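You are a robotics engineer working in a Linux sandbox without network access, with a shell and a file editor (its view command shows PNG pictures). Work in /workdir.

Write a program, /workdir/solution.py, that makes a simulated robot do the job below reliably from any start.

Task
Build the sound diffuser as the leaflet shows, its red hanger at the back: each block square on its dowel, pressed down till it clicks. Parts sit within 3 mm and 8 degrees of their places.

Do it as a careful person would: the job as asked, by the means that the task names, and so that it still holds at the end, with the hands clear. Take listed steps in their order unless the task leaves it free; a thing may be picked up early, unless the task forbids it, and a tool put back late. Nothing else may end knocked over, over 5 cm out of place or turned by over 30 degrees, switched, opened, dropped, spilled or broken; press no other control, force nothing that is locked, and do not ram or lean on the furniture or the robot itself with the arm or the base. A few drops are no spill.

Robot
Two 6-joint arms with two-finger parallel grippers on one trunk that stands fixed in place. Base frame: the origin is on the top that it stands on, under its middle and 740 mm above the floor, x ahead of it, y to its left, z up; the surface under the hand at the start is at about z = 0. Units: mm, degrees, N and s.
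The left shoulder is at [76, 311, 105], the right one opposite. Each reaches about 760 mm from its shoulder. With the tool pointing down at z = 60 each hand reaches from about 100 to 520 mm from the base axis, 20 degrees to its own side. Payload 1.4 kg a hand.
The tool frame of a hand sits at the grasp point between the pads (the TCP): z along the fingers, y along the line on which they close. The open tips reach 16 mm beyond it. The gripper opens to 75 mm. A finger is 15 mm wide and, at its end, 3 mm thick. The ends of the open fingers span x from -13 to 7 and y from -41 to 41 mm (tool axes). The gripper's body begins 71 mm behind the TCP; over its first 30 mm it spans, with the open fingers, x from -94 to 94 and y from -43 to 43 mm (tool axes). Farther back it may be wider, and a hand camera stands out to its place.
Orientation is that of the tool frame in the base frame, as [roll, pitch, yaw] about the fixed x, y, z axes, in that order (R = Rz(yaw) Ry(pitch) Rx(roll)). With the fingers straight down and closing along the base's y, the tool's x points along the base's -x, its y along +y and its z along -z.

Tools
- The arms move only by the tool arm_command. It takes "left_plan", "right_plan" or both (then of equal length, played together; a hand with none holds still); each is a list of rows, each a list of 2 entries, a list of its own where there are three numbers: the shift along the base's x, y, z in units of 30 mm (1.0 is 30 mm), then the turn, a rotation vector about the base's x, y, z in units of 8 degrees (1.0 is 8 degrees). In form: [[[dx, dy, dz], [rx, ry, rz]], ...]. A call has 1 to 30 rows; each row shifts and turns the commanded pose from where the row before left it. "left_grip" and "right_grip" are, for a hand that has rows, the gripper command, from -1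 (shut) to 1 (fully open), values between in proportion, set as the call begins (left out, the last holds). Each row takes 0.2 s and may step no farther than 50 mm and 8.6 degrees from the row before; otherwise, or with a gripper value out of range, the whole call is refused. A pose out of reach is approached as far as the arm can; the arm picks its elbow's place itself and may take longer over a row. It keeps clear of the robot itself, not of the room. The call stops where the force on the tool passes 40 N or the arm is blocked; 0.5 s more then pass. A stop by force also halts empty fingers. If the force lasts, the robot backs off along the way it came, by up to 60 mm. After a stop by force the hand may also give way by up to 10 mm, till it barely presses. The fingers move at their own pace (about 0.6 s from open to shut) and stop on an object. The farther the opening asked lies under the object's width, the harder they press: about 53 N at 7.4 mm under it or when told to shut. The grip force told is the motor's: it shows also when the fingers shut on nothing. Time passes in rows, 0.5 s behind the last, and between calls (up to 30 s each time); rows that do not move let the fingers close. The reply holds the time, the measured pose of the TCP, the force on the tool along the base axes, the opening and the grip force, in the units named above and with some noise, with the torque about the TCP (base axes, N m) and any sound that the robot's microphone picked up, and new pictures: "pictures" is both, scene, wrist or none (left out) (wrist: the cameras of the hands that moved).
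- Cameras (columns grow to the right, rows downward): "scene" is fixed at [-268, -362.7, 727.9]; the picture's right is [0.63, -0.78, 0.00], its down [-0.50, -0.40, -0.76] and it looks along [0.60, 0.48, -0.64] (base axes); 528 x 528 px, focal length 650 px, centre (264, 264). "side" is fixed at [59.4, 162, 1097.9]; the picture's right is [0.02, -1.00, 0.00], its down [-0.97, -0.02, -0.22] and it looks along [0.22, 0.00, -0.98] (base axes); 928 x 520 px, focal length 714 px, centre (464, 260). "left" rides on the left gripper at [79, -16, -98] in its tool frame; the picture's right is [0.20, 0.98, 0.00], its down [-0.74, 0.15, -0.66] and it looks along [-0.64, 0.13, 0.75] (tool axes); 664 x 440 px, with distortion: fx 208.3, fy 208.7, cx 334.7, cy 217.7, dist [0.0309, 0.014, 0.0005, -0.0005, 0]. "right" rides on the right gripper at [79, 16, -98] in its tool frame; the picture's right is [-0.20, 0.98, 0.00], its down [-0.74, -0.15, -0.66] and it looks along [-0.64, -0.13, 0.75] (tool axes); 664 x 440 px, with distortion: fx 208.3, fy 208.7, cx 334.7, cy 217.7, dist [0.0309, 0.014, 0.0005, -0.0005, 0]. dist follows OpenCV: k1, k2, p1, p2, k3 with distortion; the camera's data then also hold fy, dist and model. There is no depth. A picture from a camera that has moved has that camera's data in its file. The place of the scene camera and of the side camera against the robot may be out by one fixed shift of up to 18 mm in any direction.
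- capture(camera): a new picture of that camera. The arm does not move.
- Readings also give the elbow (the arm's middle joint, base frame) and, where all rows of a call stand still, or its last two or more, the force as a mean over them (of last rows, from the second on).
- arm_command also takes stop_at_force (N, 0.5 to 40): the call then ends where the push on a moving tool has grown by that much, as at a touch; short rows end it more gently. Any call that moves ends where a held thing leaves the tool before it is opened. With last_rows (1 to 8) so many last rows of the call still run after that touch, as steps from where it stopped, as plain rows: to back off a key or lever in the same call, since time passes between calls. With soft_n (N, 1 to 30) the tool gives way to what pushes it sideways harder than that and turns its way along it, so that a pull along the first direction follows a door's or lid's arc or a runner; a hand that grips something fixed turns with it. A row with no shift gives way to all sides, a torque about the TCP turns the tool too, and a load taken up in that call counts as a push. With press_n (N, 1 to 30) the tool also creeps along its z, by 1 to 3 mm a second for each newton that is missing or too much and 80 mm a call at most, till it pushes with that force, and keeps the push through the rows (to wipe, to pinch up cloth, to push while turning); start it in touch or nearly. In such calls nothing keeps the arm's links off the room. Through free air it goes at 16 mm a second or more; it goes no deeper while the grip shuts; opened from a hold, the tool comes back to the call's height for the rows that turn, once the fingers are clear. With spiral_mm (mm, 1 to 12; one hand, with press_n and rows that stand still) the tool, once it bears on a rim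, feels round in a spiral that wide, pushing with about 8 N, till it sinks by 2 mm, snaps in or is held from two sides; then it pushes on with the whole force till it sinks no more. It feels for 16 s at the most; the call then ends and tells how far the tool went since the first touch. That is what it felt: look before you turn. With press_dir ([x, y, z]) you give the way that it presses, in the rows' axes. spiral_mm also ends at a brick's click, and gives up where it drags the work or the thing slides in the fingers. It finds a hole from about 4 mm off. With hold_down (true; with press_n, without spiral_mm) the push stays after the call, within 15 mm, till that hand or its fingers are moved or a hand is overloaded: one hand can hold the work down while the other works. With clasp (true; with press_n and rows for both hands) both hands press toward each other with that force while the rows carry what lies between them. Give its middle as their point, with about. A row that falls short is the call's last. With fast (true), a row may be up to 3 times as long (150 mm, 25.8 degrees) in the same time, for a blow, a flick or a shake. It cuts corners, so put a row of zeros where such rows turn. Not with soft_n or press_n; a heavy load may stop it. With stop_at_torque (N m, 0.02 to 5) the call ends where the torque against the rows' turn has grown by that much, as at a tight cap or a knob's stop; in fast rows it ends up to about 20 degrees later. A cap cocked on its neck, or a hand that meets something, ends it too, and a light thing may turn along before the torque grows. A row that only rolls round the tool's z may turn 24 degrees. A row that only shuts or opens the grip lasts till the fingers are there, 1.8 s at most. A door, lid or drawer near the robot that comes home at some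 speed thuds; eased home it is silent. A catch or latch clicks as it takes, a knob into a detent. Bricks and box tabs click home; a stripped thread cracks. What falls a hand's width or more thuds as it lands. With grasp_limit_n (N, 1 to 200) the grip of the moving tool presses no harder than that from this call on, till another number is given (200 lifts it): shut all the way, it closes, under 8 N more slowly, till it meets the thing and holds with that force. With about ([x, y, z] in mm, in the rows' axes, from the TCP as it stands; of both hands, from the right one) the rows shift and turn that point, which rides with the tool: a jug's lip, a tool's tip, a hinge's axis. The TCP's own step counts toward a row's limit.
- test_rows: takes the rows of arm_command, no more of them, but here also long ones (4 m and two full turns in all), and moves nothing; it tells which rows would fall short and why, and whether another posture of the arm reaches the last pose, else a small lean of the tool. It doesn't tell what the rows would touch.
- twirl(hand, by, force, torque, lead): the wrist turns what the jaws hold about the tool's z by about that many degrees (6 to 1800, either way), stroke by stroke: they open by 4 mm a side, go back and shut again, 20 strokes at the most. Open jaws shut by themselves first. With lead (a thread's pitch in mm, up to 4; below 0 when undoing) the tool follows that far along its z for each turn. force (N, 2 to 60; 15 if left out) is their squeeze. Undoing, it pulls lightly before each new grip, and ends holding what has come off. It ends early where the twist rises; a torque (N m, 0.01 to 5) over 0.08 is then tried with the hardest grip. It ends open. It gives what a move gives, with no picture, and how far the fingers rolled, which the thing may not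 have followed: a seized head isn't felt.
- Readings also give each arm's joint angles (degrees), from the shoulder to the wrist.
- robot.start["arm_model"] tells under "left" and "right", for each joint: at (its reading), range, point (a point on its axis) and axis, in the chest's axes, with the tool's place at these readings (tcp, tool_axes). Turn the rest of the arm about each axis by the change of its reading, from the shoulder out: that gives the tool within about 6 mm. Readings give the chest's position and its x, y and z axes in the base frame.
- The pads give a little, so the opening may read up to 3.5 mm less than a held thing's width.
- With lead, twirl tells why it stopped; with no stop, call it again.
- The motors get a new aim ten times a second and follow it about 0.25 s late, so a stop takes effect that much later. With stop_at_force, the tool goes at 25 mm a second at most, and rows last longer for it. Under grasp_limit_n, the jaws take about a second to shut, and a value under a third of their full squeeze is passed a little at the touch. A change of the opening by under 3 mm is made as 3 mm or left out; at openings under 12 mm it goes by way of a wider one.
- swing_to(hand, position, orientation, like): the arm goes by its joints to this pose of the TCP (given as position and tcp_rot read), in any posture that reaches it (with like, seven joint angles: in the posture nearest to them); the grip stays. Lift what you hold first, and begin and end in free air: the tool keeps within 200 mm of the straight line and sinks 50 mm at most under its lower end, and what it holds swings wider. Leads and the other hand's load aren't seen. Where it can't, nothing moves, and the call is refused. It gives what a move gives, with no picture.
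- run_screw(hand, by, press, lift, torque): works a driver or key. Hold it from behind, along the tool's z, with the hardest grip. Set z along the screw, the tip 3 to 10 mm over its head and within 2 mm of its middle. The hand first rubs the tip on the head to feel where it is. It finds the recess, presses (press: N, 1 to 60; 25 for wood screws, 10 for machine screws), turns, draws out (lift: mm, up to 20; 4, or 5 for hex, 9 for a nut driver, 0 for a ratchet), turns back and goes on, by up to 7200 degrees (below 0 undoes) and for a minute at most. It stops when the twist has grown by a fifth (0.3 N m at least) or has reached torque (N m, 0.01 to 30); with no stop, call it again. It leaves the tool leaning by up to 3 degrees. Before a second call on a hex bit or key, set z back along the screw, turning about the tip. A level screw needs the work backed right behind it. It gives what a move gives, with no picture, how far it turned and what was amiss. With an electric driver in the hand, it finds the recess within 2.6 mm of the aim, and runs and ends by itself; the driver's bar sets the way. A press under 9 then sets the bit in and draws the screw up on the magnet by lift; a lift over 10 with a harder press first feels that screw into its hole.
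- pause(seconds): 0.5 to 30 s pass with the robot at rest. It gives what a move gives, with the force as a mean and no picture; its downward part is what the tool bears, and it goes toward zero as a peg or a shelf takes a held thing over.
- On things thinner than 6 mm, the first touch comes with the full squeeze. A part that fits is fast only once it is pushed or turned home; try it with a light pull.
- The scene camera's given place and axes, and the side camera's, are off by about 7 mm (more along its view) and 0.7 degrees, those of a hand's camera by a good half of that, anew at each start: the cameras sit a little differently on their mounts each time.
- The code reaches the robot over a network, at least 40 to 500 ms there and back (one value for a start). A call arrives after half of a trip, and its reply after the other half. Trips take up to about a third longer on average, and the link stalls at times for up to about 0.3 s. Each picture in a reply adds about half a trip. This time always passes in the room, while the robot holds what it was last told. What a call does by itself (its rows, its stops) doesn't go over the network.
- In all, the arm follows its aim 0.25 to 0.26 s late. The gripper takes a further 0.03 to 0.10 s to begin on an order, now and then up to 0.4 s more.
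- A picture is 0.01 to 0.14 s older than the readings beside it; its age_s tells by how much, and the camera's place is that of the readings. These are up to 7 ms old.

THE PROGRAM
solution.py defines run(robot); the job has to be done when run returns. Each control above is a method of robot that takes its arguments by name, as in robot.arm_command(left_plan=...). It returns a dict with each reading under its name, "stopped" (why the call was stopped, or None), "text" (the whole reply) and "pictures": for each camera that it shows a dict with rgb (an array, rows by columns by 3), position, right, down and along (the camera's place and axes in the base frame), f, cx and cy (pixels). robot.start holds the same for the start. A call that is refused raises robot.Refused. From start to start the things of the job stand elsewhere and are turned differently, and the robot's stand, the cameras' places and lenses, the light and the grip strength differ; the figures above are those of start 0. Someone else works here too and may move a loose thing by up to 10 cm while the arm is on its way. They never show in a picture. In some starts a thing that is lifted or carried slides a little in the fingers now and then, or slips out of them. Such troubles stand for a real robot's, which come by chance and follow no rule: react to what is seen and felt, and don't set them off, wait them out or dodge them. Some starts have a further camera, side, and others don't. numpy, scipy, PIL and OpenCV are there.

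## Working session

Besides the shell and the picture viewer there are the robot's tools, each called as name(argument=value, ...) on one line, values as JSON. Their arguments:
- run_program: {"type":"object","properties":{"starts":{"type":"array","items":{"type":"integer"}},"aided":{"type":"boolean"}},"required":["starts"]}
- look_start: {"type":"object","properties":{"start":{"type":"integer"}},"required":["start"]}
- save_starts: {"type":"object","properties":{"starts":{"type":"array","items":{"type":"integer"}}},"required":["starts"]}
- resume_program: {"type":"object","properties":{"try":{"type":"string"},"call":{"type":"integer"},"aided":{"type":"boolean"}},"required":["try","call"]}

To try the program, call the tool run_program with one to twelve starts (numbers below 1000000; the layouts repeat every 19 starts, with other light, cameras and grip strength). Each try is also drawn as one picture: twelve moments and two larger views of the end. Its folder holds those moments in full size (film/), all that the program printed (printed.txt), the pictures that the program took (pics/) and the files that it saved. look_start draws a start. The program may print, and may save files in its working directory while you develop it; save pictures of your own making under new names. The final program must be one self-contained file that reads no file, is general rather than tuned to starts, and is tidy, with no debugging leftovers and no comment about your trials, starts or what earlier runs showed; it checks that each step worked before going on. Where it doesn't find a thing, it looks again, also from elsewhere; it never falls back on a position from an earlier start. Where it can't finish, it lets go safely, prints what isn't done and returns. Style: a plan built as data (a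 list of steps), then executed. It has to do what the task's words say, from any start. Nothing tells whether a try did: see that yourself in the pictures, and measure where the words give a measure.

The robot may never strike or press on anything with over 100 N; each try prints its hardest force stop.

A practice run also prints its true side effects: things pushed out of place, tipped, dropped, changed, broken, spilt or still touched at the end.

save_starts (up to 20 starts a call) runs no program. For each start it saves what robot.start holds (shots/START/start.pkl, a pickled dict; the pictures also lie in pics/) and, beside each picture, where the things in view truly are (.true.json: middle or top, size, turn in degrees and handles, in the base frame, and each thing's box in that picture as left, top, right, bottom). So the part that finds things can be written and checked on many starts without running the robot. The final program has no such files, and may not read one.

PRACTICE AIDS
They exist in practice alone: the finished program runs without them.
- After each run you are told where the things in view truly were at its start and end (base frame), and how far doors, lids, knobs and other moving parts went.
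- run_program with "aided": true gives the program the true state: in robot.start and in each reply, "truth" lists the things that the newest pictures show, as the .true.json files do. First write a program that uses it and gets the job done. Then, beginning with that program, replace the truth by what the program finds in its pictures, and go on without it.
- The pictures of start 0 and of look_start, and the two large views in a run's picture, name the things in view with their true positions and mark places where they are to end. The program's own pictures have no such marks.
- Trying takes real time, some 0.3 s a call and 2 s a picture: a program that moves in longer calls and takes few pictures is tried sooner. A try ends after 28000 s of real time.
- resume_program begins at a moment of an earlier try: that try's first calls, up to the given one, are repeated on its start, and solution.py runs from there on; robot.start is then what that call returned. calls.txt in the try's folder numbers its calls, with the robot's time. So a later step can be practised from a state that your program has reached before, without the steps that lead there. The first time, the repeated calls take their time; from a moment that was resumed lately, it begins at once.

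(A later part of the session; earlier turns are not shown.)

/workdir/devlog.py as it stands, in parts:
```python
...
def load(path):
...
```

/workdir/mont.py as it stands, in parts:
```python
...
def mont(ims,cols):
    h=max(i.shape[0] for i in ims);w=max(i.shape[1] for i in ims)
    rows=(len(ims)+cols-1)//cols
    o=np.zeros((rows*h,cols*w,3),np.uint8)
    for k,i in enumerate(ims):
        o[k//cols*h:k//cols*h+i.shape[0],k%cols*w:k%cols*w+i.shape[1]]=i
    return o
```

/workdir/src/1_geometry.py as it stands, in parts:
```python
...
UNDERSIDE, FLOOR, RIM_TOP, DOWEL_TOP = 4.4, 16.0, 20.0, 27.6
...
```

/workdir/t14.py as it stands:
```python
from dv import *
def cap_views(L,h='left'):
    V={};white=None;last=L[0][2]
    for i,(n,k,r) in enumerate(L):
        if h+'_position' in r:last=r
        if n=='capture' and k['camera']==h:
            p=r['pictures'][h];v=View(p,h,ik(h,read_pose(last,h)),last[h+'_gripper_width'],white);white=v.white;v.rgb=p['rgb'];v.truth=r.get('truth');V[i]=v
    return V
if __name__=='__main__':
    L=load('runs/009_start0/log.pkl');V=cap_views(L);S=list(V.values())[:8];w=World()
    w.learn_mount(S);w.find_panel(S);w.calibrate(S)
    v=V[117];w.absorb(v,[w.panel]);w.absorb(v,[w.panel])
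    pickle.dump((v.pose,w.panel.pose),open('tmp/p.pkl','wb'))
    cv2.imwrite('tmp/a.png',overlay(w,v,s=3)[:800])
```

run_program(starts=[0,18], aided=true)

```text
start 0: the program ran to its end; ended at 161 s after 83 calls; force stops 0; side effects: none; picture: runs/010_start0/film.png
truly, at the start (base frame, mm): diffuser panel middle [294.0, 184.0, 14.0], turned -90.0 degrees; brown diffuser block middle [439.0, 539.0, 51.0], turned -88.0 degrees; brown diffuser block middle [450.0, -12.0, 51.0], turned -82.0 degrees; brown diffuser block middle [439.0, 465.0, 51.0], turned -86.0 degrees; brown diffuser block middle [453.0, -86.0, 51.0], turned -92.0 degrees; brown diffuser block middle [439.0, 391.0, 51.0], turned -93.0 degrees; blue diffuser block middle [428.0, -252.0, 20.0], turned 0.0 degrees; blue diffuser block middle [391.0, 628.0, 20.0], turned -3.0 degrees; blue diffuser block middle [376.0, -15.0, 41.0], turned -83.0 degrees; blue diffuser block middle [365.0, 465.0, 41.0], turned -86.0 degrees; orange diffuser block middle [379.0, -89.0, 31.0], turned -88.0 degrees; orange diffuser block middle [375.0, 397.0, 26.0], turned 7.0 degrees; orange diffuser block middle [382.0, -163.0, 31.0], turned -91.0 degrees; orange diffuser block middle [278.0, 620.0, 20.0], turned 133.0 degrees; cream diffuser block middle [302.0, -18.0, 21.0], turned -89.0 degrees; cream diffuser block middle [291.0, 465.0, 21.0], turned -90.0 degrees
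truly, at the end (base frame, mm): diffuser panel middle [294.0, 184.0, 14.0], turned -90.0 degrees; brown diffuser block middle [439.0, 539.0, 51.0], turned -88.0 degrees; brown diffuser block middle [450.0, -12.0, 51.0], turned -82.0 degrees; brown diffuser block middle [439.0, 465.0, 51.0], turned -86.0 degrees; brown diffuser block middle [453.0, -86.0, 51.0], turned -92.0 degrees; brown diffuser block middle [439.0, 391.0, 51.0], turned -93.0 degrees; blue diffuser block middle [428.0, -252.0, 20.0], turned 0.0 degrees; blue diffuser block middle [391.0, 628.0, 20.0], turned -3.0 degrees; blue diffuser block middle [376.0, -15.0, 41.0], turned -83.0 degrees; blue diffuser block middle [365.0, 465.0, 41.0], turned -86.0 degrees; orange diffuser block middle [379.0, -89.0, 31.0], turned -88.0 degrees; orange diffuser block middle [375.0, 397.0, 26.0], turned 9.0 degrees; orange diffuser block middle [382.0, -163.0, 31.0], turned -91.0 degrees; orange diffuser block middle [278.0, 620.0, 20.0], turned 133.0 degrees; cream diffuser block middle [302.0, -18.0, 21.0], turned -89.0 degrees; cream diffuser block middle [280.0, 205.0, 29.0], turned -90.0 degrees
.0, 1.0] w 39.2 52.8 stop  {}
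    off seat [ 0.3 -0.9 16.7  0.   0.  -0.2] truth ([280.0, 205.0, 47.0], -90.0, 3) ([294.0, 184.0, 14.0], -90.0, 0)
slot at [281.3 206.8  -0.1] panel [295.3 185.7  -0.1]
z10 pose [277.7 207.8  56.4] F [0.5, 0.0, 1.1] w 39.2 52.9 stop  {}
    off seat [-0.2  1.1 10.6  0.2  0.3  0.2] truth ([279.0, 205.0, 41.0], -90.0, 2) ([294.0, 184.0, 14.0], -90.0, 0)
z6 pose [277.4 206.5  51.8] F [2.2, 0.2, -0.3] w 39.2 52.8 stop  {}
    off seat [-0.3 -0.3  6.   0.  -0.1 -0.1] truth ([279.0, 205.0, 36.0], -90.0, 3) ([294.0, 184.0, 14.0], -90.0, 0)
own0 pose [277.8 206.2  47.9] F [-0.7, 0.1, 1.8] w 39.2 52.5 stop  {}
    off seat [ 0.1 -0.5  2.1  0.   0.  -0.1] truth ([279.0, 205.0, 32.0], -90.0, 3) ([294.0, 184.0, 14.0], -90.0, 0)
own1 pose [277.9 206.2  46.2] F [-0.9, 0.5, 4.5] w 39.2 52.7 stop  {}
    off seat [ 0.3 -0.6  0.4  0.  -0.1 -0.1] truth ([280.0, 205.0, 31.0], -90.0, 3) ([294.0, 184.0, 14.0], -90.0, 0)
own2 pose [278.1 206.   45.7] F [-2.0, 0.2, 10.0] w 39.2 52.6 stop  {}
    off seat [ 0.4 -0.8 -0.1  0.  -0.1 -0.1] truth ([280.0, 205.0, 30.0], -90.0, 3) ([294.0, 184.0, 14.0], -90.0, 0)
own3 pose [278.1 205.7  45.2] F [-3.2, 0.9, 17.6] w 39.2 52.5 stop  {}
    off seat [ 0.4 -1.1 -0.6  0.  -0.1 -0.1] truth ([280.0, 205.0, 30.0], -90.0, 3) ([294.0, 184.0, 14.0], -90.0, 0)
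own4 pose [278.9 205.5  43.5] F [-4.0, 1.3, 21.1] w 39.2 52.9 stop  {'heard': 'snap'}
    off seat [ 1.4 -1.4 -2.3 -0.1 -0.5 -0.2] truth ([280.0, 205.0, 29.0], -90.0, 0) ([294.0, 184.0, 14.0], -90.0, 0)
own5 pose [278.  205.8  41.3] F [-5.3, 1.5, 24.3] w 39.2 52.5 stop  {}
    off seat [ 0.5 -1.  -4.5 -0.  -0.4 -0.2] truth ([280.0, 205.0, 29.0], -90.0, 0) ([294.0, 184.0, 14.0], -90.0, 0)
own6 pose [278.1 205.8  40.9] F [-8.6, 0.6, 29.2] w 39.2 52.2 stop  {}
    off seat [ 0.7 -1.1 -4.9 -0.1 -0.7 -0.2] truth ([280.0, 205.0, 29.0], -90.0, 0) ([294.0, 184.0, 14.0], -90.0, 0)
rest pose [279.1 206.2  44.2] F [-1.7, -0.1, 0.0] w 39.2 52.9 stop  {}
    off seat [ 2.1 -0.7 -1.5 -0.2 -1.4 -0.2] truth ([280.0, 205.0, 29.0], -90.0, 0) ([294.0, 184.0, 14.0], -90.0, 0)
open pose [279.4 206.7  44.3] F [-0.5, 0.6, -0.3] w 56.2 0.0 stop  {}
    off seat [ 2.4 -0.2 -1.4 -0.2 -1.4  0. ] truth ([280.0, 205.0, 29.0], -90.0, 0) ([294.0, 184.0, 14.0], -90.0, 0)
up pose [278.8 206.7  91.6] F [0.4, 0.8, -1.0] w 56.2 0.2 stop  {}
    off seat [ 1.9 -0.2 45.9 -0.3 -1.7 -0.1] truth ([280.0, 205.0, 29.0], -90.0, 0) ([294.0, 184.0, 14.0], -90.0, 0)
  up err [-0.6 -0.   2.3 -0.1 -0.3 -0.1]

start 18: the program ran to its end; ended at 172 s after 94 calls; force stops 0; side effects: none; picture: runs/010_start18/film.png
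truly, at the start (base frame, mm): diffuser panel middle [310.0, 180.0, 14.0], turned -30.0 degrees; brown diffuser block middle [439.0, 539.0, 51.0], turned -88.0 degrees; brown diffuser block middle [439.0, -31.0, 51.0], turned -84.0 degrees; brown diffuser block middle [439.0, 465.0, 51.0], turned -86.0 degrees; brown diffuser block middle [439.0, -105.0, 51.0], turned -94.0 degrees; brown diffuser block middle [439.0, 391.0, 51.0], turned -93.0 degrees; blue diffuser block middle [458.0, -253.0, 20.0], turned 2.0 degrees; blue diffuser block middle [379.0, 614.0, 20.0], turned -5.0 degrees; blue diffuser block middle [365.0, -31.0, 41.0], turned -86.0 degrees; blue diffuser block middle [365.0, 465.0, 41.0], turned -86.0 degrees; orange diffuser block middle [365.0, -105.0, 31.0], turned -90.0 degrees; orange diffuser block middle [365.0, 391.0, 31.0], turned -93.0 degrees; orange diffuser block middle [344.0, -268.0, 20.0], turned -77.0 degrees; orange diffuser block middle [272.0, 617.0, 20.0], turned -119.0 degrees; cream diffuser block middle [309.0, -37.0, 21.0], turned -9.0 degrees; cream diffuser block middle [291.0, 465.0, 21.0], turned -90.0 degrees
truly, at the end (base frame, mm): diffuser panel middle [315.0, 174.0, 14.0], turned -77.0 degrees; brown diffuser block middle [439.0, 539.0, 51.0], turned -88.0 degrees; brown diffuser block middle [439.0, -31.0, 51.0], turned -84.0 degrees; brown diffuser block middle [439.0, 465.0, 51.0], turned -86.0 degrees; brown diffuser block middle [439.0, -105.0, 51.0], turned -94.0 degrees; brown diffuser block middle [439.0, 391.0, 51.0], turned -93.0 degrees; blue diffuser block middle [458.0, -253.0, 20.0], turned 2.0 degrees; blue diffuser block middle [379.0, 614.0, 20.0], turned -5.0 degrees; blue diffuser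 block middle [365.0, -31.0, 41.0], turned -86.0 degrees; blue diffuser block middle [365.0, 465.0, 41.0], turned -86.0 degrees; orange diffuser block middle [365.0, -105.0, 31.0], turned -90.0 degrees; orange diffuser block middle [365.0, 391.0, 31.0], turned -93.0 degrees; orange diffuser block middle [344.0, -268.0, 20.0], turned -77.0 degrees; orange diffuser block middle [272.0, 617.0, 20.0], turned -119.0 degrees; cream diffuser block middle [309.0, -37.0, 21.0], turned -9.0 degrees; cream diffuser block middle [297.0, 191.0, 29.0], turned -76.0 degrees
1.6, 0.0] w 39.0 56.4 stop  {}
    off seat [-0.5 -0.2 17.3 -0.2  0.1  0.2] truth ([295.0, 191.0, 48.0], -77.0, 2) ([315.0, 174.0, 14.0], -77.0, 0)
slot at [303.1 194.1  -0.1] panel [321.4 176.7  -0.1]
z10 pose [299.3 194.2  55.7] F [-0.6, -1.7, 2.1] w 39.0 57.1 stop  {}
    off seat [-0.8  1.1 11.1  0.2  0.3 -0.1] truth ([295.0, 192.0, 42.0], -77.0, 1) ([315.0, 174.0, 14.0], -77.0, 0)
z6 pose [299.4 191.9  49.5] F [1.4, 0.8, 1.1] w 39.0 56.9 stop  {}
    off seat [-0.6 -1.3  4.9 -0.   0.   0.3] truth ([296.0, 191.0, 35.0], -76.0, 2) ([315.0, 174.0, 14.0], -77.0, 0)
own0 pose [299.5 191.9  44.7] F [1.3, 0.2, 0.5] w 39.0 57.0 stop  {}
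    off seat [-0.5 -1.3  0.1 -0.   0.   0.4] truth ([296.0, 191.0, 31.0], -76.0, 2) ([315.0, 174.0, 14.0], -77.0, 0)
own1 pose [300.1 191.9  44.3] F [0.0, -0.1, 5.2] w 39.0 56.6 stop  {}
    off seat [ 0.2 -1.3 -0.3 -0.1 -0.2  0.4] truth ([296.0, 191.0, 30.0], -76.0, 2) ([315.0, 174.0, 14.0], -77.0, 0)
own2 pose [300.  191.4  43.7] F [-1.7, 0.3, 12.1] w 39.0 56.5 stop  {}
    off seat [ 0.2 -1.8 -0.8  0.1 -0.3  0.2] truth ([296.0, 191.0, 30.0], -76.0, 2) ([315.0, 174.0, 14.0], -77.0, 0)
own3 pose [300.5 191.5  42.6] F [-1.4, 1.3, 15.8] w 39.0 57.2 stop  {'heard': 'snap'}
    off seat [ 0.8 -1.6 -1.9  0.2 -0.5  0.2] truth ([296.0, 191.0, 29.0], -76.0, 0) ([315.0, 174.0, 14.0], -77.0, 0)
own4 pose [300.5 191.6  42.5] F [-3.8, 0.4, 19.8] w 39.0 57.3 stop  {}
    off seat [ 0.8 -1.5 -2.1  0.2 -0.6  0.2] truth ([296.0, 191.0, 29.0], -76.0, 0) ([315.0, 174.0, 14.0], -77.0, 0)
own5 pose [300.2 191.8  40.9] F [-5.5, 1.2, 22.8] w 39.0 56.5 stop  {}
    off seat [ 0.6 -1.2 -3.6  0.3 -0.8  0.2] truth ([296.0, 191.0, 29.0], -76.0, 0) ([315.0, 174.0, 14.0], -77.0, 0)
own6 pose [300.2 192.5  39.4] F [-8.1, 0.0, 27.1] w 39.0 57.2 stop  {}
    off seat [ 0.7 -0.4 -5.1  0.4 -1.   0.2] truth ([297.0, 191.0, 29.0], -76.0, 0) ([315.0, 174.0, 14.0], -77.0, 0)
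rest pose [300.4 191.4  42.9] F [0.1, 0.6, -2.0] w 39.0 56.8 stop  {}
    off seat [ 1.2 -1.7 -1.6  0.1 -1.6  0. ] truth ([297.0, 191.0, 29.0], -76.0, 0) ([315.0, 174.0, 14.0], -77.0, 0)
open pose [300.1 192.1  43. ] F [-0.7, 0.0, -0.3] w 56.2 0.1 stop  {}
    off seat [ 0.8 -1.1 -1.4  0.2 -1.5  0.1] truth ([297.0, 191.0, 29.0], -76.0, 0) ([315.0, 174.0, 14.0], -77.0, 0)
up pose [299.9 191.8  91.5] F [0.7, 0.4, -0.7] w 56.2 0.1 stop  {}
    off seat [ 0.7 -1.3 47.   0.1 -1.4 -0. ] truth ([297.0, 191.0, 29.0], -76.0, 0) ([315.0, 174.0, 14.0], -77.0, 0)
  up err [-0.1 -0.2  3.4 -0.   0.1 -0.1]
```

```bash
cd /workdir && head -42 runs/010_start0/printed.txt | cut -c1-230; echo; head -22 runs/010_start18/printed.txt | cut -c1-230; grep -A3 '^spiral\|^z6' runs/010_start18/printed.txt | head -8| cut -c1-260
```

```text
panel [281.6 185.8  -0. ] -90.09562542992907
agree (44, 0.8636363636363636) [292.5 393.4  21.6]
   settle [  2.4   3.2 -10.1   0.8  -0.9   0.2] dq [  1.8   2.1  23.3 -36.5   4.2   0.9]
   settle [ 1.8  1.5  1.2  0.4 -0.4  0.2] dq [ 0.2 -0.9 -1.4 -3.3  2.4 -1.1]
   settle [-0.5 -1.3 -1.3 -0.6  0.4 -0.2] dq [ 0.6  4.1 -1.   2.5 -4.6  1.3]
   settle [-0.5  0.4  0.3  0.2  0.2  0.1] dq [-0.5 -0.4 -0.6  1.6  2.8 -0.2]
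   settle [ 0.5  0.2  0.6  0.1 -0.2 -0. ] dq [ 0.1 -0.9 -0.5 -0.4 -0.1  0.1]
down pose [289.5 394.1  37.8] F [0.2, -0.8, -0.8] w 61.9 0.1 stop  {}
shut pose [289.5 394.5  38. ] F [0.1, -0.4, -1.1] w 39.2 53.3 stop  {}
in hand [ 3.  -1.5 16.3]
lifted pose [287.9 393.3 107.2] F [-0.3, 0.4, -0.8] w 39.2 53.6 stop  {}
agree (23, 0.9565217391304348) (62, 1.0) in hand [ 2.2  0.1 15.8] [-0.8  0.1 -0.5  0.   3.6  0.1]
   settle [  3.   -2.8 -19.8  -0.7  -4.3   0.1] dq [ -7.1 -28.1  77.  -91.6   5.2  -6.9]
   settle [ 2.5 -2.1  0.9 -0.1 -0.4 -0. ] dq [-3.2  2.4 -3.1 -2.9  0.8 -2.8]
in hand [-0.8  0.1 -0.6 -0.   3.3  0.1]
   settle [ 2.4  0.  -1.9 -0.2 -0.2  0.1] dq [ 3.   4.   1.8 -8.3 -2.8  1.5]
   settle [-0.   0.2  1.   0.1 -0.1  0. ] dq [-0.6 -1.3 -1.1  1.9  1.5 -0.1]
   settle [-0.7 -0.4 -1.4  0.   0.4 -0. ] dq [-0.7  3.6 -0.5  1.1 -0.6 -0.7]
   settle [ 1.1 -1.6  0.6 -0.4 -0.3 -0.1] dq [ 0.  -1.1  0.1 -2.8 -3.7 -0.2]
   settle [ 0.8  0.5 -0.9  0.3  0.   0.1] dq [-0.8  3.2 -0.4 -1.9  3.3 -0.5]
above pose [320.2 247.7  60.7] F [-1.2, 0.5, 0.0] w 39.2 53.0 stop  {}
    off seat [ 0.8 -0.7 14.6  0.2  0.1 -0.3] truth ([291.0, 465.0, 21.0], -90.0, 0) ([294.0, 184.0, 14.0], -90.0, 0)
slot at [323.5 248.7  -0.1] panel [295.4 185.8  -0.1]
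z10 pose [318.6 248.4  56.5] F [1.2, -1.1, 2.5] w 39.2 53.1 stop  {}
    off seat [-0.8 -0.1 10.3 -0.   0.2 -0.3] truth ([291.0, 465.0, 21.0], -90.0, 0) ([294.0, 184.0, 14.0], -90.0, 0)
z6 pose [319.5 249.   52.5] F [2.0, -0.1, 1.0] w 39.2 53.0 stop  {}
    off seat [ 0.3  0.6  6.4  0.1 -0.2  0.3] truth ([291.0, 465.0, 21.0], -90.0, 0) ([294.0, 184.0, 14.0], -90.0, 0)
spiral pose [321.  249.4  43.8] F [-1.8, -0.5, 3.6] w 39.2 52.5 stop : it sank and bears again, or is held from two sides; the commanded pose is now th {'the left tool went since the first touch': [0.8, 0.4, -2.1], 'heard': 'snap'
    off seat [ 3.4  0.6 -2.1 -0.9 -3.2  2.2] truth ([291.0, 465.0, 21.0], -90.0, 0) ([294.0, 184.0, 14.0], -90.0, 0)
rest pose [321.1 249.3  43.9] F [-0.9, -1.0, 2.2] w 39.2 52.9 stop  {}
    off seat [ 3.5  0.5 -2.  -0.9 -3.2  2.2] truth ([291.0, 465.0, 21.0], -90.0, 0) ([294.0, 184.0, 14.0], -90.0, 0)
open pose [320.5 249.8  42.9] F [0.6, 0.6, 0.0] w 56.2 0.0 stop  {}
    off seat [ 2.8  1.1 -3.  -0.8 -3.   2.2] truth ([291.0, 465.0, 21.0], -90.0, 0) ([294.0, 184.0, 14.0], -90.0, 0)
up pose [318.7 249.9  84.7] F [0.4, -0.1, -0.1] w 56.2 0.1 stop  {}
    off seat [ 0.7  1.2 38.8 -0.7 -2.6  2.2] truth ([291.0, 465.0, 21.0], -90.0, 0) ([294.0, 184.0, 14.0], -90.0, 0)
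  up err [-1.8  0.1 -3.2  0.1  0.4 -0.1]
agree (44, 0.9090909090909091) [292.6 468.1  21.5]
   settle [  0.1   2.  -12.1   0.9  -0.6  -0.3] dq [  1.4  -0.1  29.4 -38.4   1.8   4.9]
   settle [ 0.4 -1.  -2.  -0.5 -0.2 -0. ] dq [ 1.1  2.9  1.9 -2.7 -5.3 -0.5]
   settle [-0.2  1.1  0.7  0.3  0.2  0.1] dq [-0.1 -0.1 -1.7  1.2  3.5 -0.3]
   settle [ 0.7 -1.1  0.6 -0.2 -0.5 -0.1] dq [ 0.2 -3.7  2.7 -2.4 -4.7 -0.6]
   settle [-0.1 -0.9 -1.3 -0.4 -0.1  0.1] dq [ 0.5  1.2  1.8 -1.4 -3.  -1.1]

panel [310.1 169.6   0. ] -30.0745619469092
slack 32.289003879280045
(114, 1.0)
   settle [  1.2   0.4 -24.3   0.    0.2   0.4] dq [  2.2  15.2  40.4 -53.8  -0.6  -1.8]
   settle [ 1.2 -1.   3.2 -0.4 -0.6  0. ] dq [-0.1 -5.4 -1.7 -0.3 -1.1 -0.3]
   settle [ 3.1 -1.6  1.  -0.3 -0.7  0.3] dq [-0.7 -0.2 -2.3 -4.3  0.9 -4. ]
   settle [ 0.3  0.   0.9 -0.2 -0.2  0.2] dq [ 0.9 -2.4  0.4 -0.3 -0.8 -1.3]
   settle [-2.6  1.1 -0.   0.5  0.4 -0.2] dq [-1.7 -1.1  1.2  5.1  2.6  0.6]
down pose [309.9 168.7  33.9] F [1.7, -0.3, 0.1] w 67.9 0.0 stop  {}
shut pose [310.2 168.6  33.9] F [2.6, -2.1, -0.5] w 49.1 57.4 stop  {}
turned pose [310.2 171.5  34. ] F [1.3, -0.3, -2.4] w 48.4 53.2 stop  {}
([314.0, 176.0, 14.0], -77.0, 0)
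([315.0, 176.0, 14.0], -77.0, 0)
(133, 1.0) [322.2 177.   -0. ] -77.23564409880004
agree (44, 0.9318181818181818) [298.3 393.1  21.5]
   settle [  1.8   3.2 -10.8   0.9  -0.8   0.6] dq [  0.9   1.7  25.2 -37.7   7.1  -2.6]
   settle [ 0.8  0.5  2.3  0.3 -0.3 -0.1] dq [-0.7 -3.6 -2.1  1.6  1.4  1.2]
   settle [-1.1 -1.8 -1.4 -0.4  0.2 -0.3] dq [-0.5  0.2  2.7  0.4 -3.8  1.1]
   settle [ 0.1 -0.1 -1.3  0.   0.3 -0.1] dq [-1.4  4.  -0.8 -0.2  1.6  0.1]
   settle [ 1.1  0.3  2.1  0.2 -0.6  0.1] dq [ 0.2 -4.5 -0.5 -0.8 -0.4 -1. ]
down pose [295.2 392.1  35.4] F [0.5, 1.0, 0.9] w 62.4 0.1 stop  {}
shut pose [295.  392.3  36.2] F [1.6, 1.3, 0.2] w 39.4 57.3 stop  {}
z6 pose [331.6 243.   50.9] F [2.0, 0.7, 0.6] w 39.4 57.3 stop  {}
    off seat [ 0.5 -0.7  6.7 -0.1 -0.1 -0.2] truth ([291.0, 465.0, 21.0], -90.0, 0) ([315.0, 176.0, 14.0], -77.0, 0)
spiral pose [332.8 241.9  42. ] F [-0.6, 0.5, -0.2] w 39.4 56.8 stop : it sank and bears again, or is held from two sides; the commanded pose is now th {'the left tool went since the first touch': [0.7, -1.6, -1.6], 'heard': 'snap'}
    off seat [ 2.1 -1.8 -2.1  0.  -0.9 -0.2] truth ([291.0, 465.0, 21.0], -90.0, 0) ([315.0, 174.0, 14.0], -77.0, 0)
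rest pose [332.8 242.   42.1] F [-0.3, 0.4, 0.9] w 39.4 56.7 stop  {}
    off seat [ 2.1 -1.7 -2.   0.  -0.9 -0.2] truth ([291.0, 465.0, 21.0], -90.0, 0) ([315.0, 174.0, 14.0], -77.0, 0)
--
z6 pose [299.4 191.9  49.5] F [1.4, 0.8, 1.1] w 39.0 56.9 stop  {}
```

```bash
cd /workdir
sed -i 's/^UNDERSIDE, FLOOR, RIM_TOP, DOWEL_TOP = .*/UNDERSIDE, FLOOR, RIM_TOP, DOWEL_TOP = 4.4, 14.0, 20.0, 27.6/' src/1_geometry.py; python3 - <<'E'
from t14 import *
L=load('runs/010_start18/log.pkl')
for i,(n,k,r) in enumerate(L[:36]):
    if i>22 and n=='arm_command':print(i,len(k['left_plan']),r['left_position'],r['left_tcp_rot'],r['left_gripper_width'],r['left_wrist_force'],r['left_ft_torque'],[(t['centre'],t['yaw'],t['tilt']) for t in r.get('truth',[]) if 'panel' in t['name']])
V=cap_views(L);print(list(V))
cv2.imwrite('tmp/a.png',mont([np.clip(V[i].rgb[:,:,::-1]*1.4,0,255).astype('u1') for i in list(V)[9:15]],3))
E
```

```text
23 4 [302.8, 171.2, 30.1] [178.7, 10.7, -118.4] 67.9 [-1.0, 0.5, 1.7] [-0.02, 0.04, 0.02] [([310.0, 180.0, 14.0], -30.0, 0)]
24 4 [305.7, 170.1, 31.0] [179.5, 10.4, -117.8] 67.9 [-0.7, -0.9, -0.6] [0.0, 0.02, -0.04] [([310.0, 180.0, 14.0], -30.0, 0)]
25 4 [302.9, 170.7, 30.6] [179.0, 10.6, -117.8] 67.9 [1.7, -0.3, 0.1] [-0.02, 0.05, 0.0] [([310.0, 180.0, 14.0], -30.0, 0)]
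26 4 [303.2, 170.6, 30.6] [179.1, 10.6, -117.8] 49.1 [2.6, -2.1, -0.5] [0.16, 0.39, 0.0] [([310.0, 180.0, 14.0], -30.0, 0)]
28 15 [302.1, 173.0, 30.5] [-179.3, 9.9, -177.1] 48.4 [1.3, -0.3, -2.4] [-0.09, 0.01, 0.06] [([314.0, 176.0, 14.0], -77.0, 0)]
30 3 [302.3, 172.6, 29.9] [-179.3, 9.9, -177.4] 48.4 [-0.5, 2.9, 2.6] [-0.59, -0.16, 0.09] [([315.0, 176.0, 14.0], -77.0, 0)]
31 4 [302.5, 174.0, 30.0] [-179.6, 10.0, -178.2] 65.5 [0.7, 1.9, 5.7] [-0.07, 0.01, 0.05] [([315.0, 176.0, 14.0], -77.0, 0)]
32 8 [302.0, 172.0, 118.4] [-179.1, 9.8, -178.4] 65.5 [0.1, 1.2, -0.4] [0.0, -0.02, 0.0] [([315.0, 176.0, 14.0], -77.0, 0)]
34 13 [289.0, 384.8, 73.0] [-177.0, 18.5, -171.3] 62.4 [0.1, 0.0, 1.0] [0.01, 0.03, 0.04] [([315.0, 176.0, 14.0], -77.0, 0)]
[3, 5, 7, 9, 11, 13, 15, 17, 19, 27, 29, 33, 35, 45, 48, 54, 57, 60, 62, 69, 72, 80, 90, 93]
```

```bash
cd /workdir && ls && wc -l src/* && cat src/1_geometry.py
```

```text
__pycache__
base.py
build.py
core.py
devlog.py
devrun.py
dv.py
fitall.py
kin.py
mont.py
pics
runs
shades.py
shots
solution.py
src
start0
sv.py
t1.py
t10.py
t11.py
t12.py
t13.py
t14.py
t15.py
t16.py
t2.py
t3.py
t4.py
t5.py
t6.py
t7.py
t8.py
t9.py
tmp
truth.py
vis0.py
zoom.py
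  184 src/1_geometry.py
  262 src/2_pictures.py
  296 src/3_world.py
  110 src/4_blocks.py
  101 src/5_arm.py
   15 src/shades.txt
  968 total
"""Builds the sound diffuser: turns the panel's hanger to the back, then sets the blocks on their
dowels in the leaflet's order.

The hands' cameras do all the seeing. One filter fits the outlines of the panel and the blocks to
each picture and so learns both where the things are and how far each arm is from its readings.
Lengths are in mm, angles in degrees, poses are 4 x 4 matrices in the base frame.
"""
import itertools
from functools import lru_cache

import cv2
import numpy as np
from scipy.spatial.transform import Rotation

# ---------------------------------------------------------------------------------- the product

HEIGHT = {"cream": 30.0, "orange": 50.0, "blue": 70.0, "brown": 90.0}
WIDTH = 40.0
LEAFLET = (  # seen from above, the hanger beyond the first row
    ("blue", "cream", "brown", "orange", "blue", "cream"),
    ("orange", "brown", "cream", "blue", "cream", "brown"),
    ("brown", "cream", "blue", "orange", "brown", "orange"),
)
PITCH = 42.0
PANEL_HALF = np.array([133.0, 70.0])  # its own axes: x along the rows, y toward the hanger
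UNDERSIDE, FLOOR, RIM_TOP, DOWEL_TOP = 4.4, 14.0, 20.0, 27.6
RIM_WIDTH, DOWEL_RADIUS = 5.85, 3.7
HANGER = np.array([[-21.6, 70.0, 4.0], [21.6, 97.6, 6.0]])
SLOTS = tuple(itertools.product(range(3), range(6)))


def slot_place(slot):
    return np.array([(slot[1] - 2.5) * PITCH, (1 - slot[0]) * PITCH, 0.0])


# ------------------------------------------------------------------------------------- geometry

X, Y, Z = np.eye(3)
CORNERS = np.array(list(itertools.product((-1.0, 1.0), repeat=3)))


def rigid(p=(0, 0, 0), R=np.eye(3)):
    p, R = np.asarray(p, float), np.asarray(R, float)
    T = np.zeros(np.broadcast_shapes(p.shape[:-1], R.shape[:-2]) + (4, 4))
    T[..., :3, :3], T[..., :3, 3], T[..., 3, 3] = R, p, 1
    return T


def spin(axis, angle):
    """Rotation about the x (0), y (1) or z (2) axis."""
    a = np.radians(np.asarray(angle, float))
    i, j = (axis + 1) % 3, (axis + 2) % 3
    R = np.zeros(a.shape + (3, 3))
    R[..., axis, axis] = 1
    R[..., i, i] = R[..., j, j] = np.cos(a)
    R[..., j, i], R[..., i, j] = np.sin(a), -np.sin(a)
    return R


def turn(vector):
    return Rotation.from_rotvec(vector, degrees=True).as_matrix()


def rotvec(R):
    return Rotation.from_matrix(R).as_rotvec(degrees=True)


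def flip(M):
    return np.swapaxes(M, -1, -2)


def inv(T):
    R = flip(T[..., :3, :3])
    return rigid(-(R @ T[..., :3, 3, None])[..., 0], R)


def apply(T, points):
    return points @ flip(T[..., :3, :3]) + (T[..., None, :3, 3] if T.ndim > 2 else T[:3, 3])


def about(twist, centre):
    """The motion that turns by twist[3:] about centre and shifts by twist[:3]."""
    R = turn(twist[..., 3:])
    return rigid(centre - R @ centre + twist[..., :3], R)


def norm(v):
    return np.linalg.norm(v, axis=-1)


def gap(A, B):
    """The shift and turn that lead from pose A to pose B."""
    return np.concatenate([B[..., :3, 3] - A[..., :3, 3], rotvec(B[..., :3, :3] @ flip(A[..., :3, :3]))], -1)


def heading(T):
    return np.degrees(np.arctan2(T[1, 0], T[0, 0]))


def wrap(angle, period=360):
    return (angle + period / 2) % period - period / 2


def box_distance(points, pose, half):
    """Signed distance of points from a box."""
    d = np.abs((points - pose[:3, 3]) @ pose[:3, :3]) - half
    return norm(np.maximum(d, 0)) + np.minimum(d.max(-1), 0)


# ------------------------------------------------------------------------------------- the arms

HANDS = ("left", "right")
SIDE = {"left": 1, "right": -1}
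BASE = {hand: np.array([60.0, 300.0 * SIDE[hand], 105.0]) for hand in HANDS}
LINKS = np.array([[0, 0, 0], [20, 0, 0], [0, 0, 264], [245, 0, 60], [74, 0, 0], [0, 0, 0.0]])
AXES = (2, 1, 1, 1, 2, 0)
FLANGE = rigid((166.3, 0, -44), spin(1, 90))
LIMITS = np.array([[-145, 145], [-88, 118], [-88, 85], [-88, 88], [-88, 88], [-118, 118.0]])
MOUNT = {"left": rigid((78.7, -16.1, -98), turn((-34.3, -28.0, 74.7))),
         "right": rigid((78.7, 16.3, -98), turn((-29.5, -36.2, 96.8)))}
OPEN = 75.0


def tool_pose(p, yaw=0.0, tilt=0.0, roll=0.0):
    """Fingers down, closing across the direction yaw and pointing that way by tilt."""
    return rigid(p, spin(2, yaw) @ spin(1, 180 - np.asarray(tilt, float)) @ spin(0, roll))


def frames(hand, q):
    """The frames of the six joints and of the tool."""
    T, chain = rigid(BASE[hand]), []
    for i, axis in enumerate(AXES):
        T = T @ rigid(LINKS[i], spin(axis, q[..., i]))
        chain.append(T)
    return chain + [T @ FLANGE]


def fk(hand, q):
    return frames(hand, q)[-1]


def ik(hand, T):
    """Joint angles for tool poses, elbow up; NaN out of reach."""
    F = T @ inv(FLANGE)
    w = F[..., :3, 3] - BASE[hand]
    swing = np.arctan2(w[..., 1], w[..., 0])
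    R = spin(2, -np.degrees(swing)) @ F[..., :3, :3]
    pitch = np.arctan2(-R[..., 2, 0], R[..., 0, 0])
    upper, fore, wrist = norm(LINKS[2:5])
    r = norm(w[..., :2]) - LINKS[1, 0] - wrist * np.cos(pitch)
    z = w[..., 2] + wrist * np.sin(pitch)
    d = np.hypot(r, z)
    with np.errstate(invalid="ignore"):
        shoulder = np.arctan2(r, z) - np.arccos((upper ** 2 + d ** 2 - fore ** 2) / (2 * upper * d))
        elbow = np.arccos((d ** 2 - upper ** 2 - fore ** 2) / (2 * upper * fore))
    elbow = elbow - np.arctan2(LINKS[3, 0], LINKS[3, 2])
    return np.degrees(np.stack([swing, shoulder, elbow, pitch - shoulder - elbow,
                                np.arcsin(np.clip(R[..., 1, 0], -1, 1)),
                                np.arctan2(-R[..., 1, 2], R[..., 1, 1])], -1))


def slack(q):
    """How far the joints are from their ends."""
    return np.nan_to_num(np.minimum(q - LIMITS[:, 0], LIMITS[:, 1] - q).min(-1), nan=-99.0)


def joint_twists(hand, q, centre):
    """Shift of centre and turn of the tool for one degree of each joint (6 x 6)."""
    chain = frames(hand, q)
    axes = np.array([T[:3, axis] for T, axis in zip(chain, AXES)])
    points = np.array([T[:3, 3] for T in chain[:6]])
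    return np.hstack([np.radians(np.cross(axes, centre - points)), axes]).T


def finger_points(width):
    """Points on both fingers (2 x n x 3): triangular plates that thicken toward the hand."""
    points = []
    for z, far, thick in ((16, -2, 3), (9, -9, 4.5), (2, -16, 6.5), (-6, -24, 10), (-16, -34, 15),
                          (-28, -48, 21), (-40, -67, 27), (-50, -92, 31), (-70, -92, 31)):
        for x in np.linspace(8, far, 2 + int((8 - far) / 14)):
            points += [(x, width / 2, z), (x, width / 2 + thick, z)]
    return np.array([points, points]) * np.array([[[1, 1, 1]], [[1, -1, 1]]])
```

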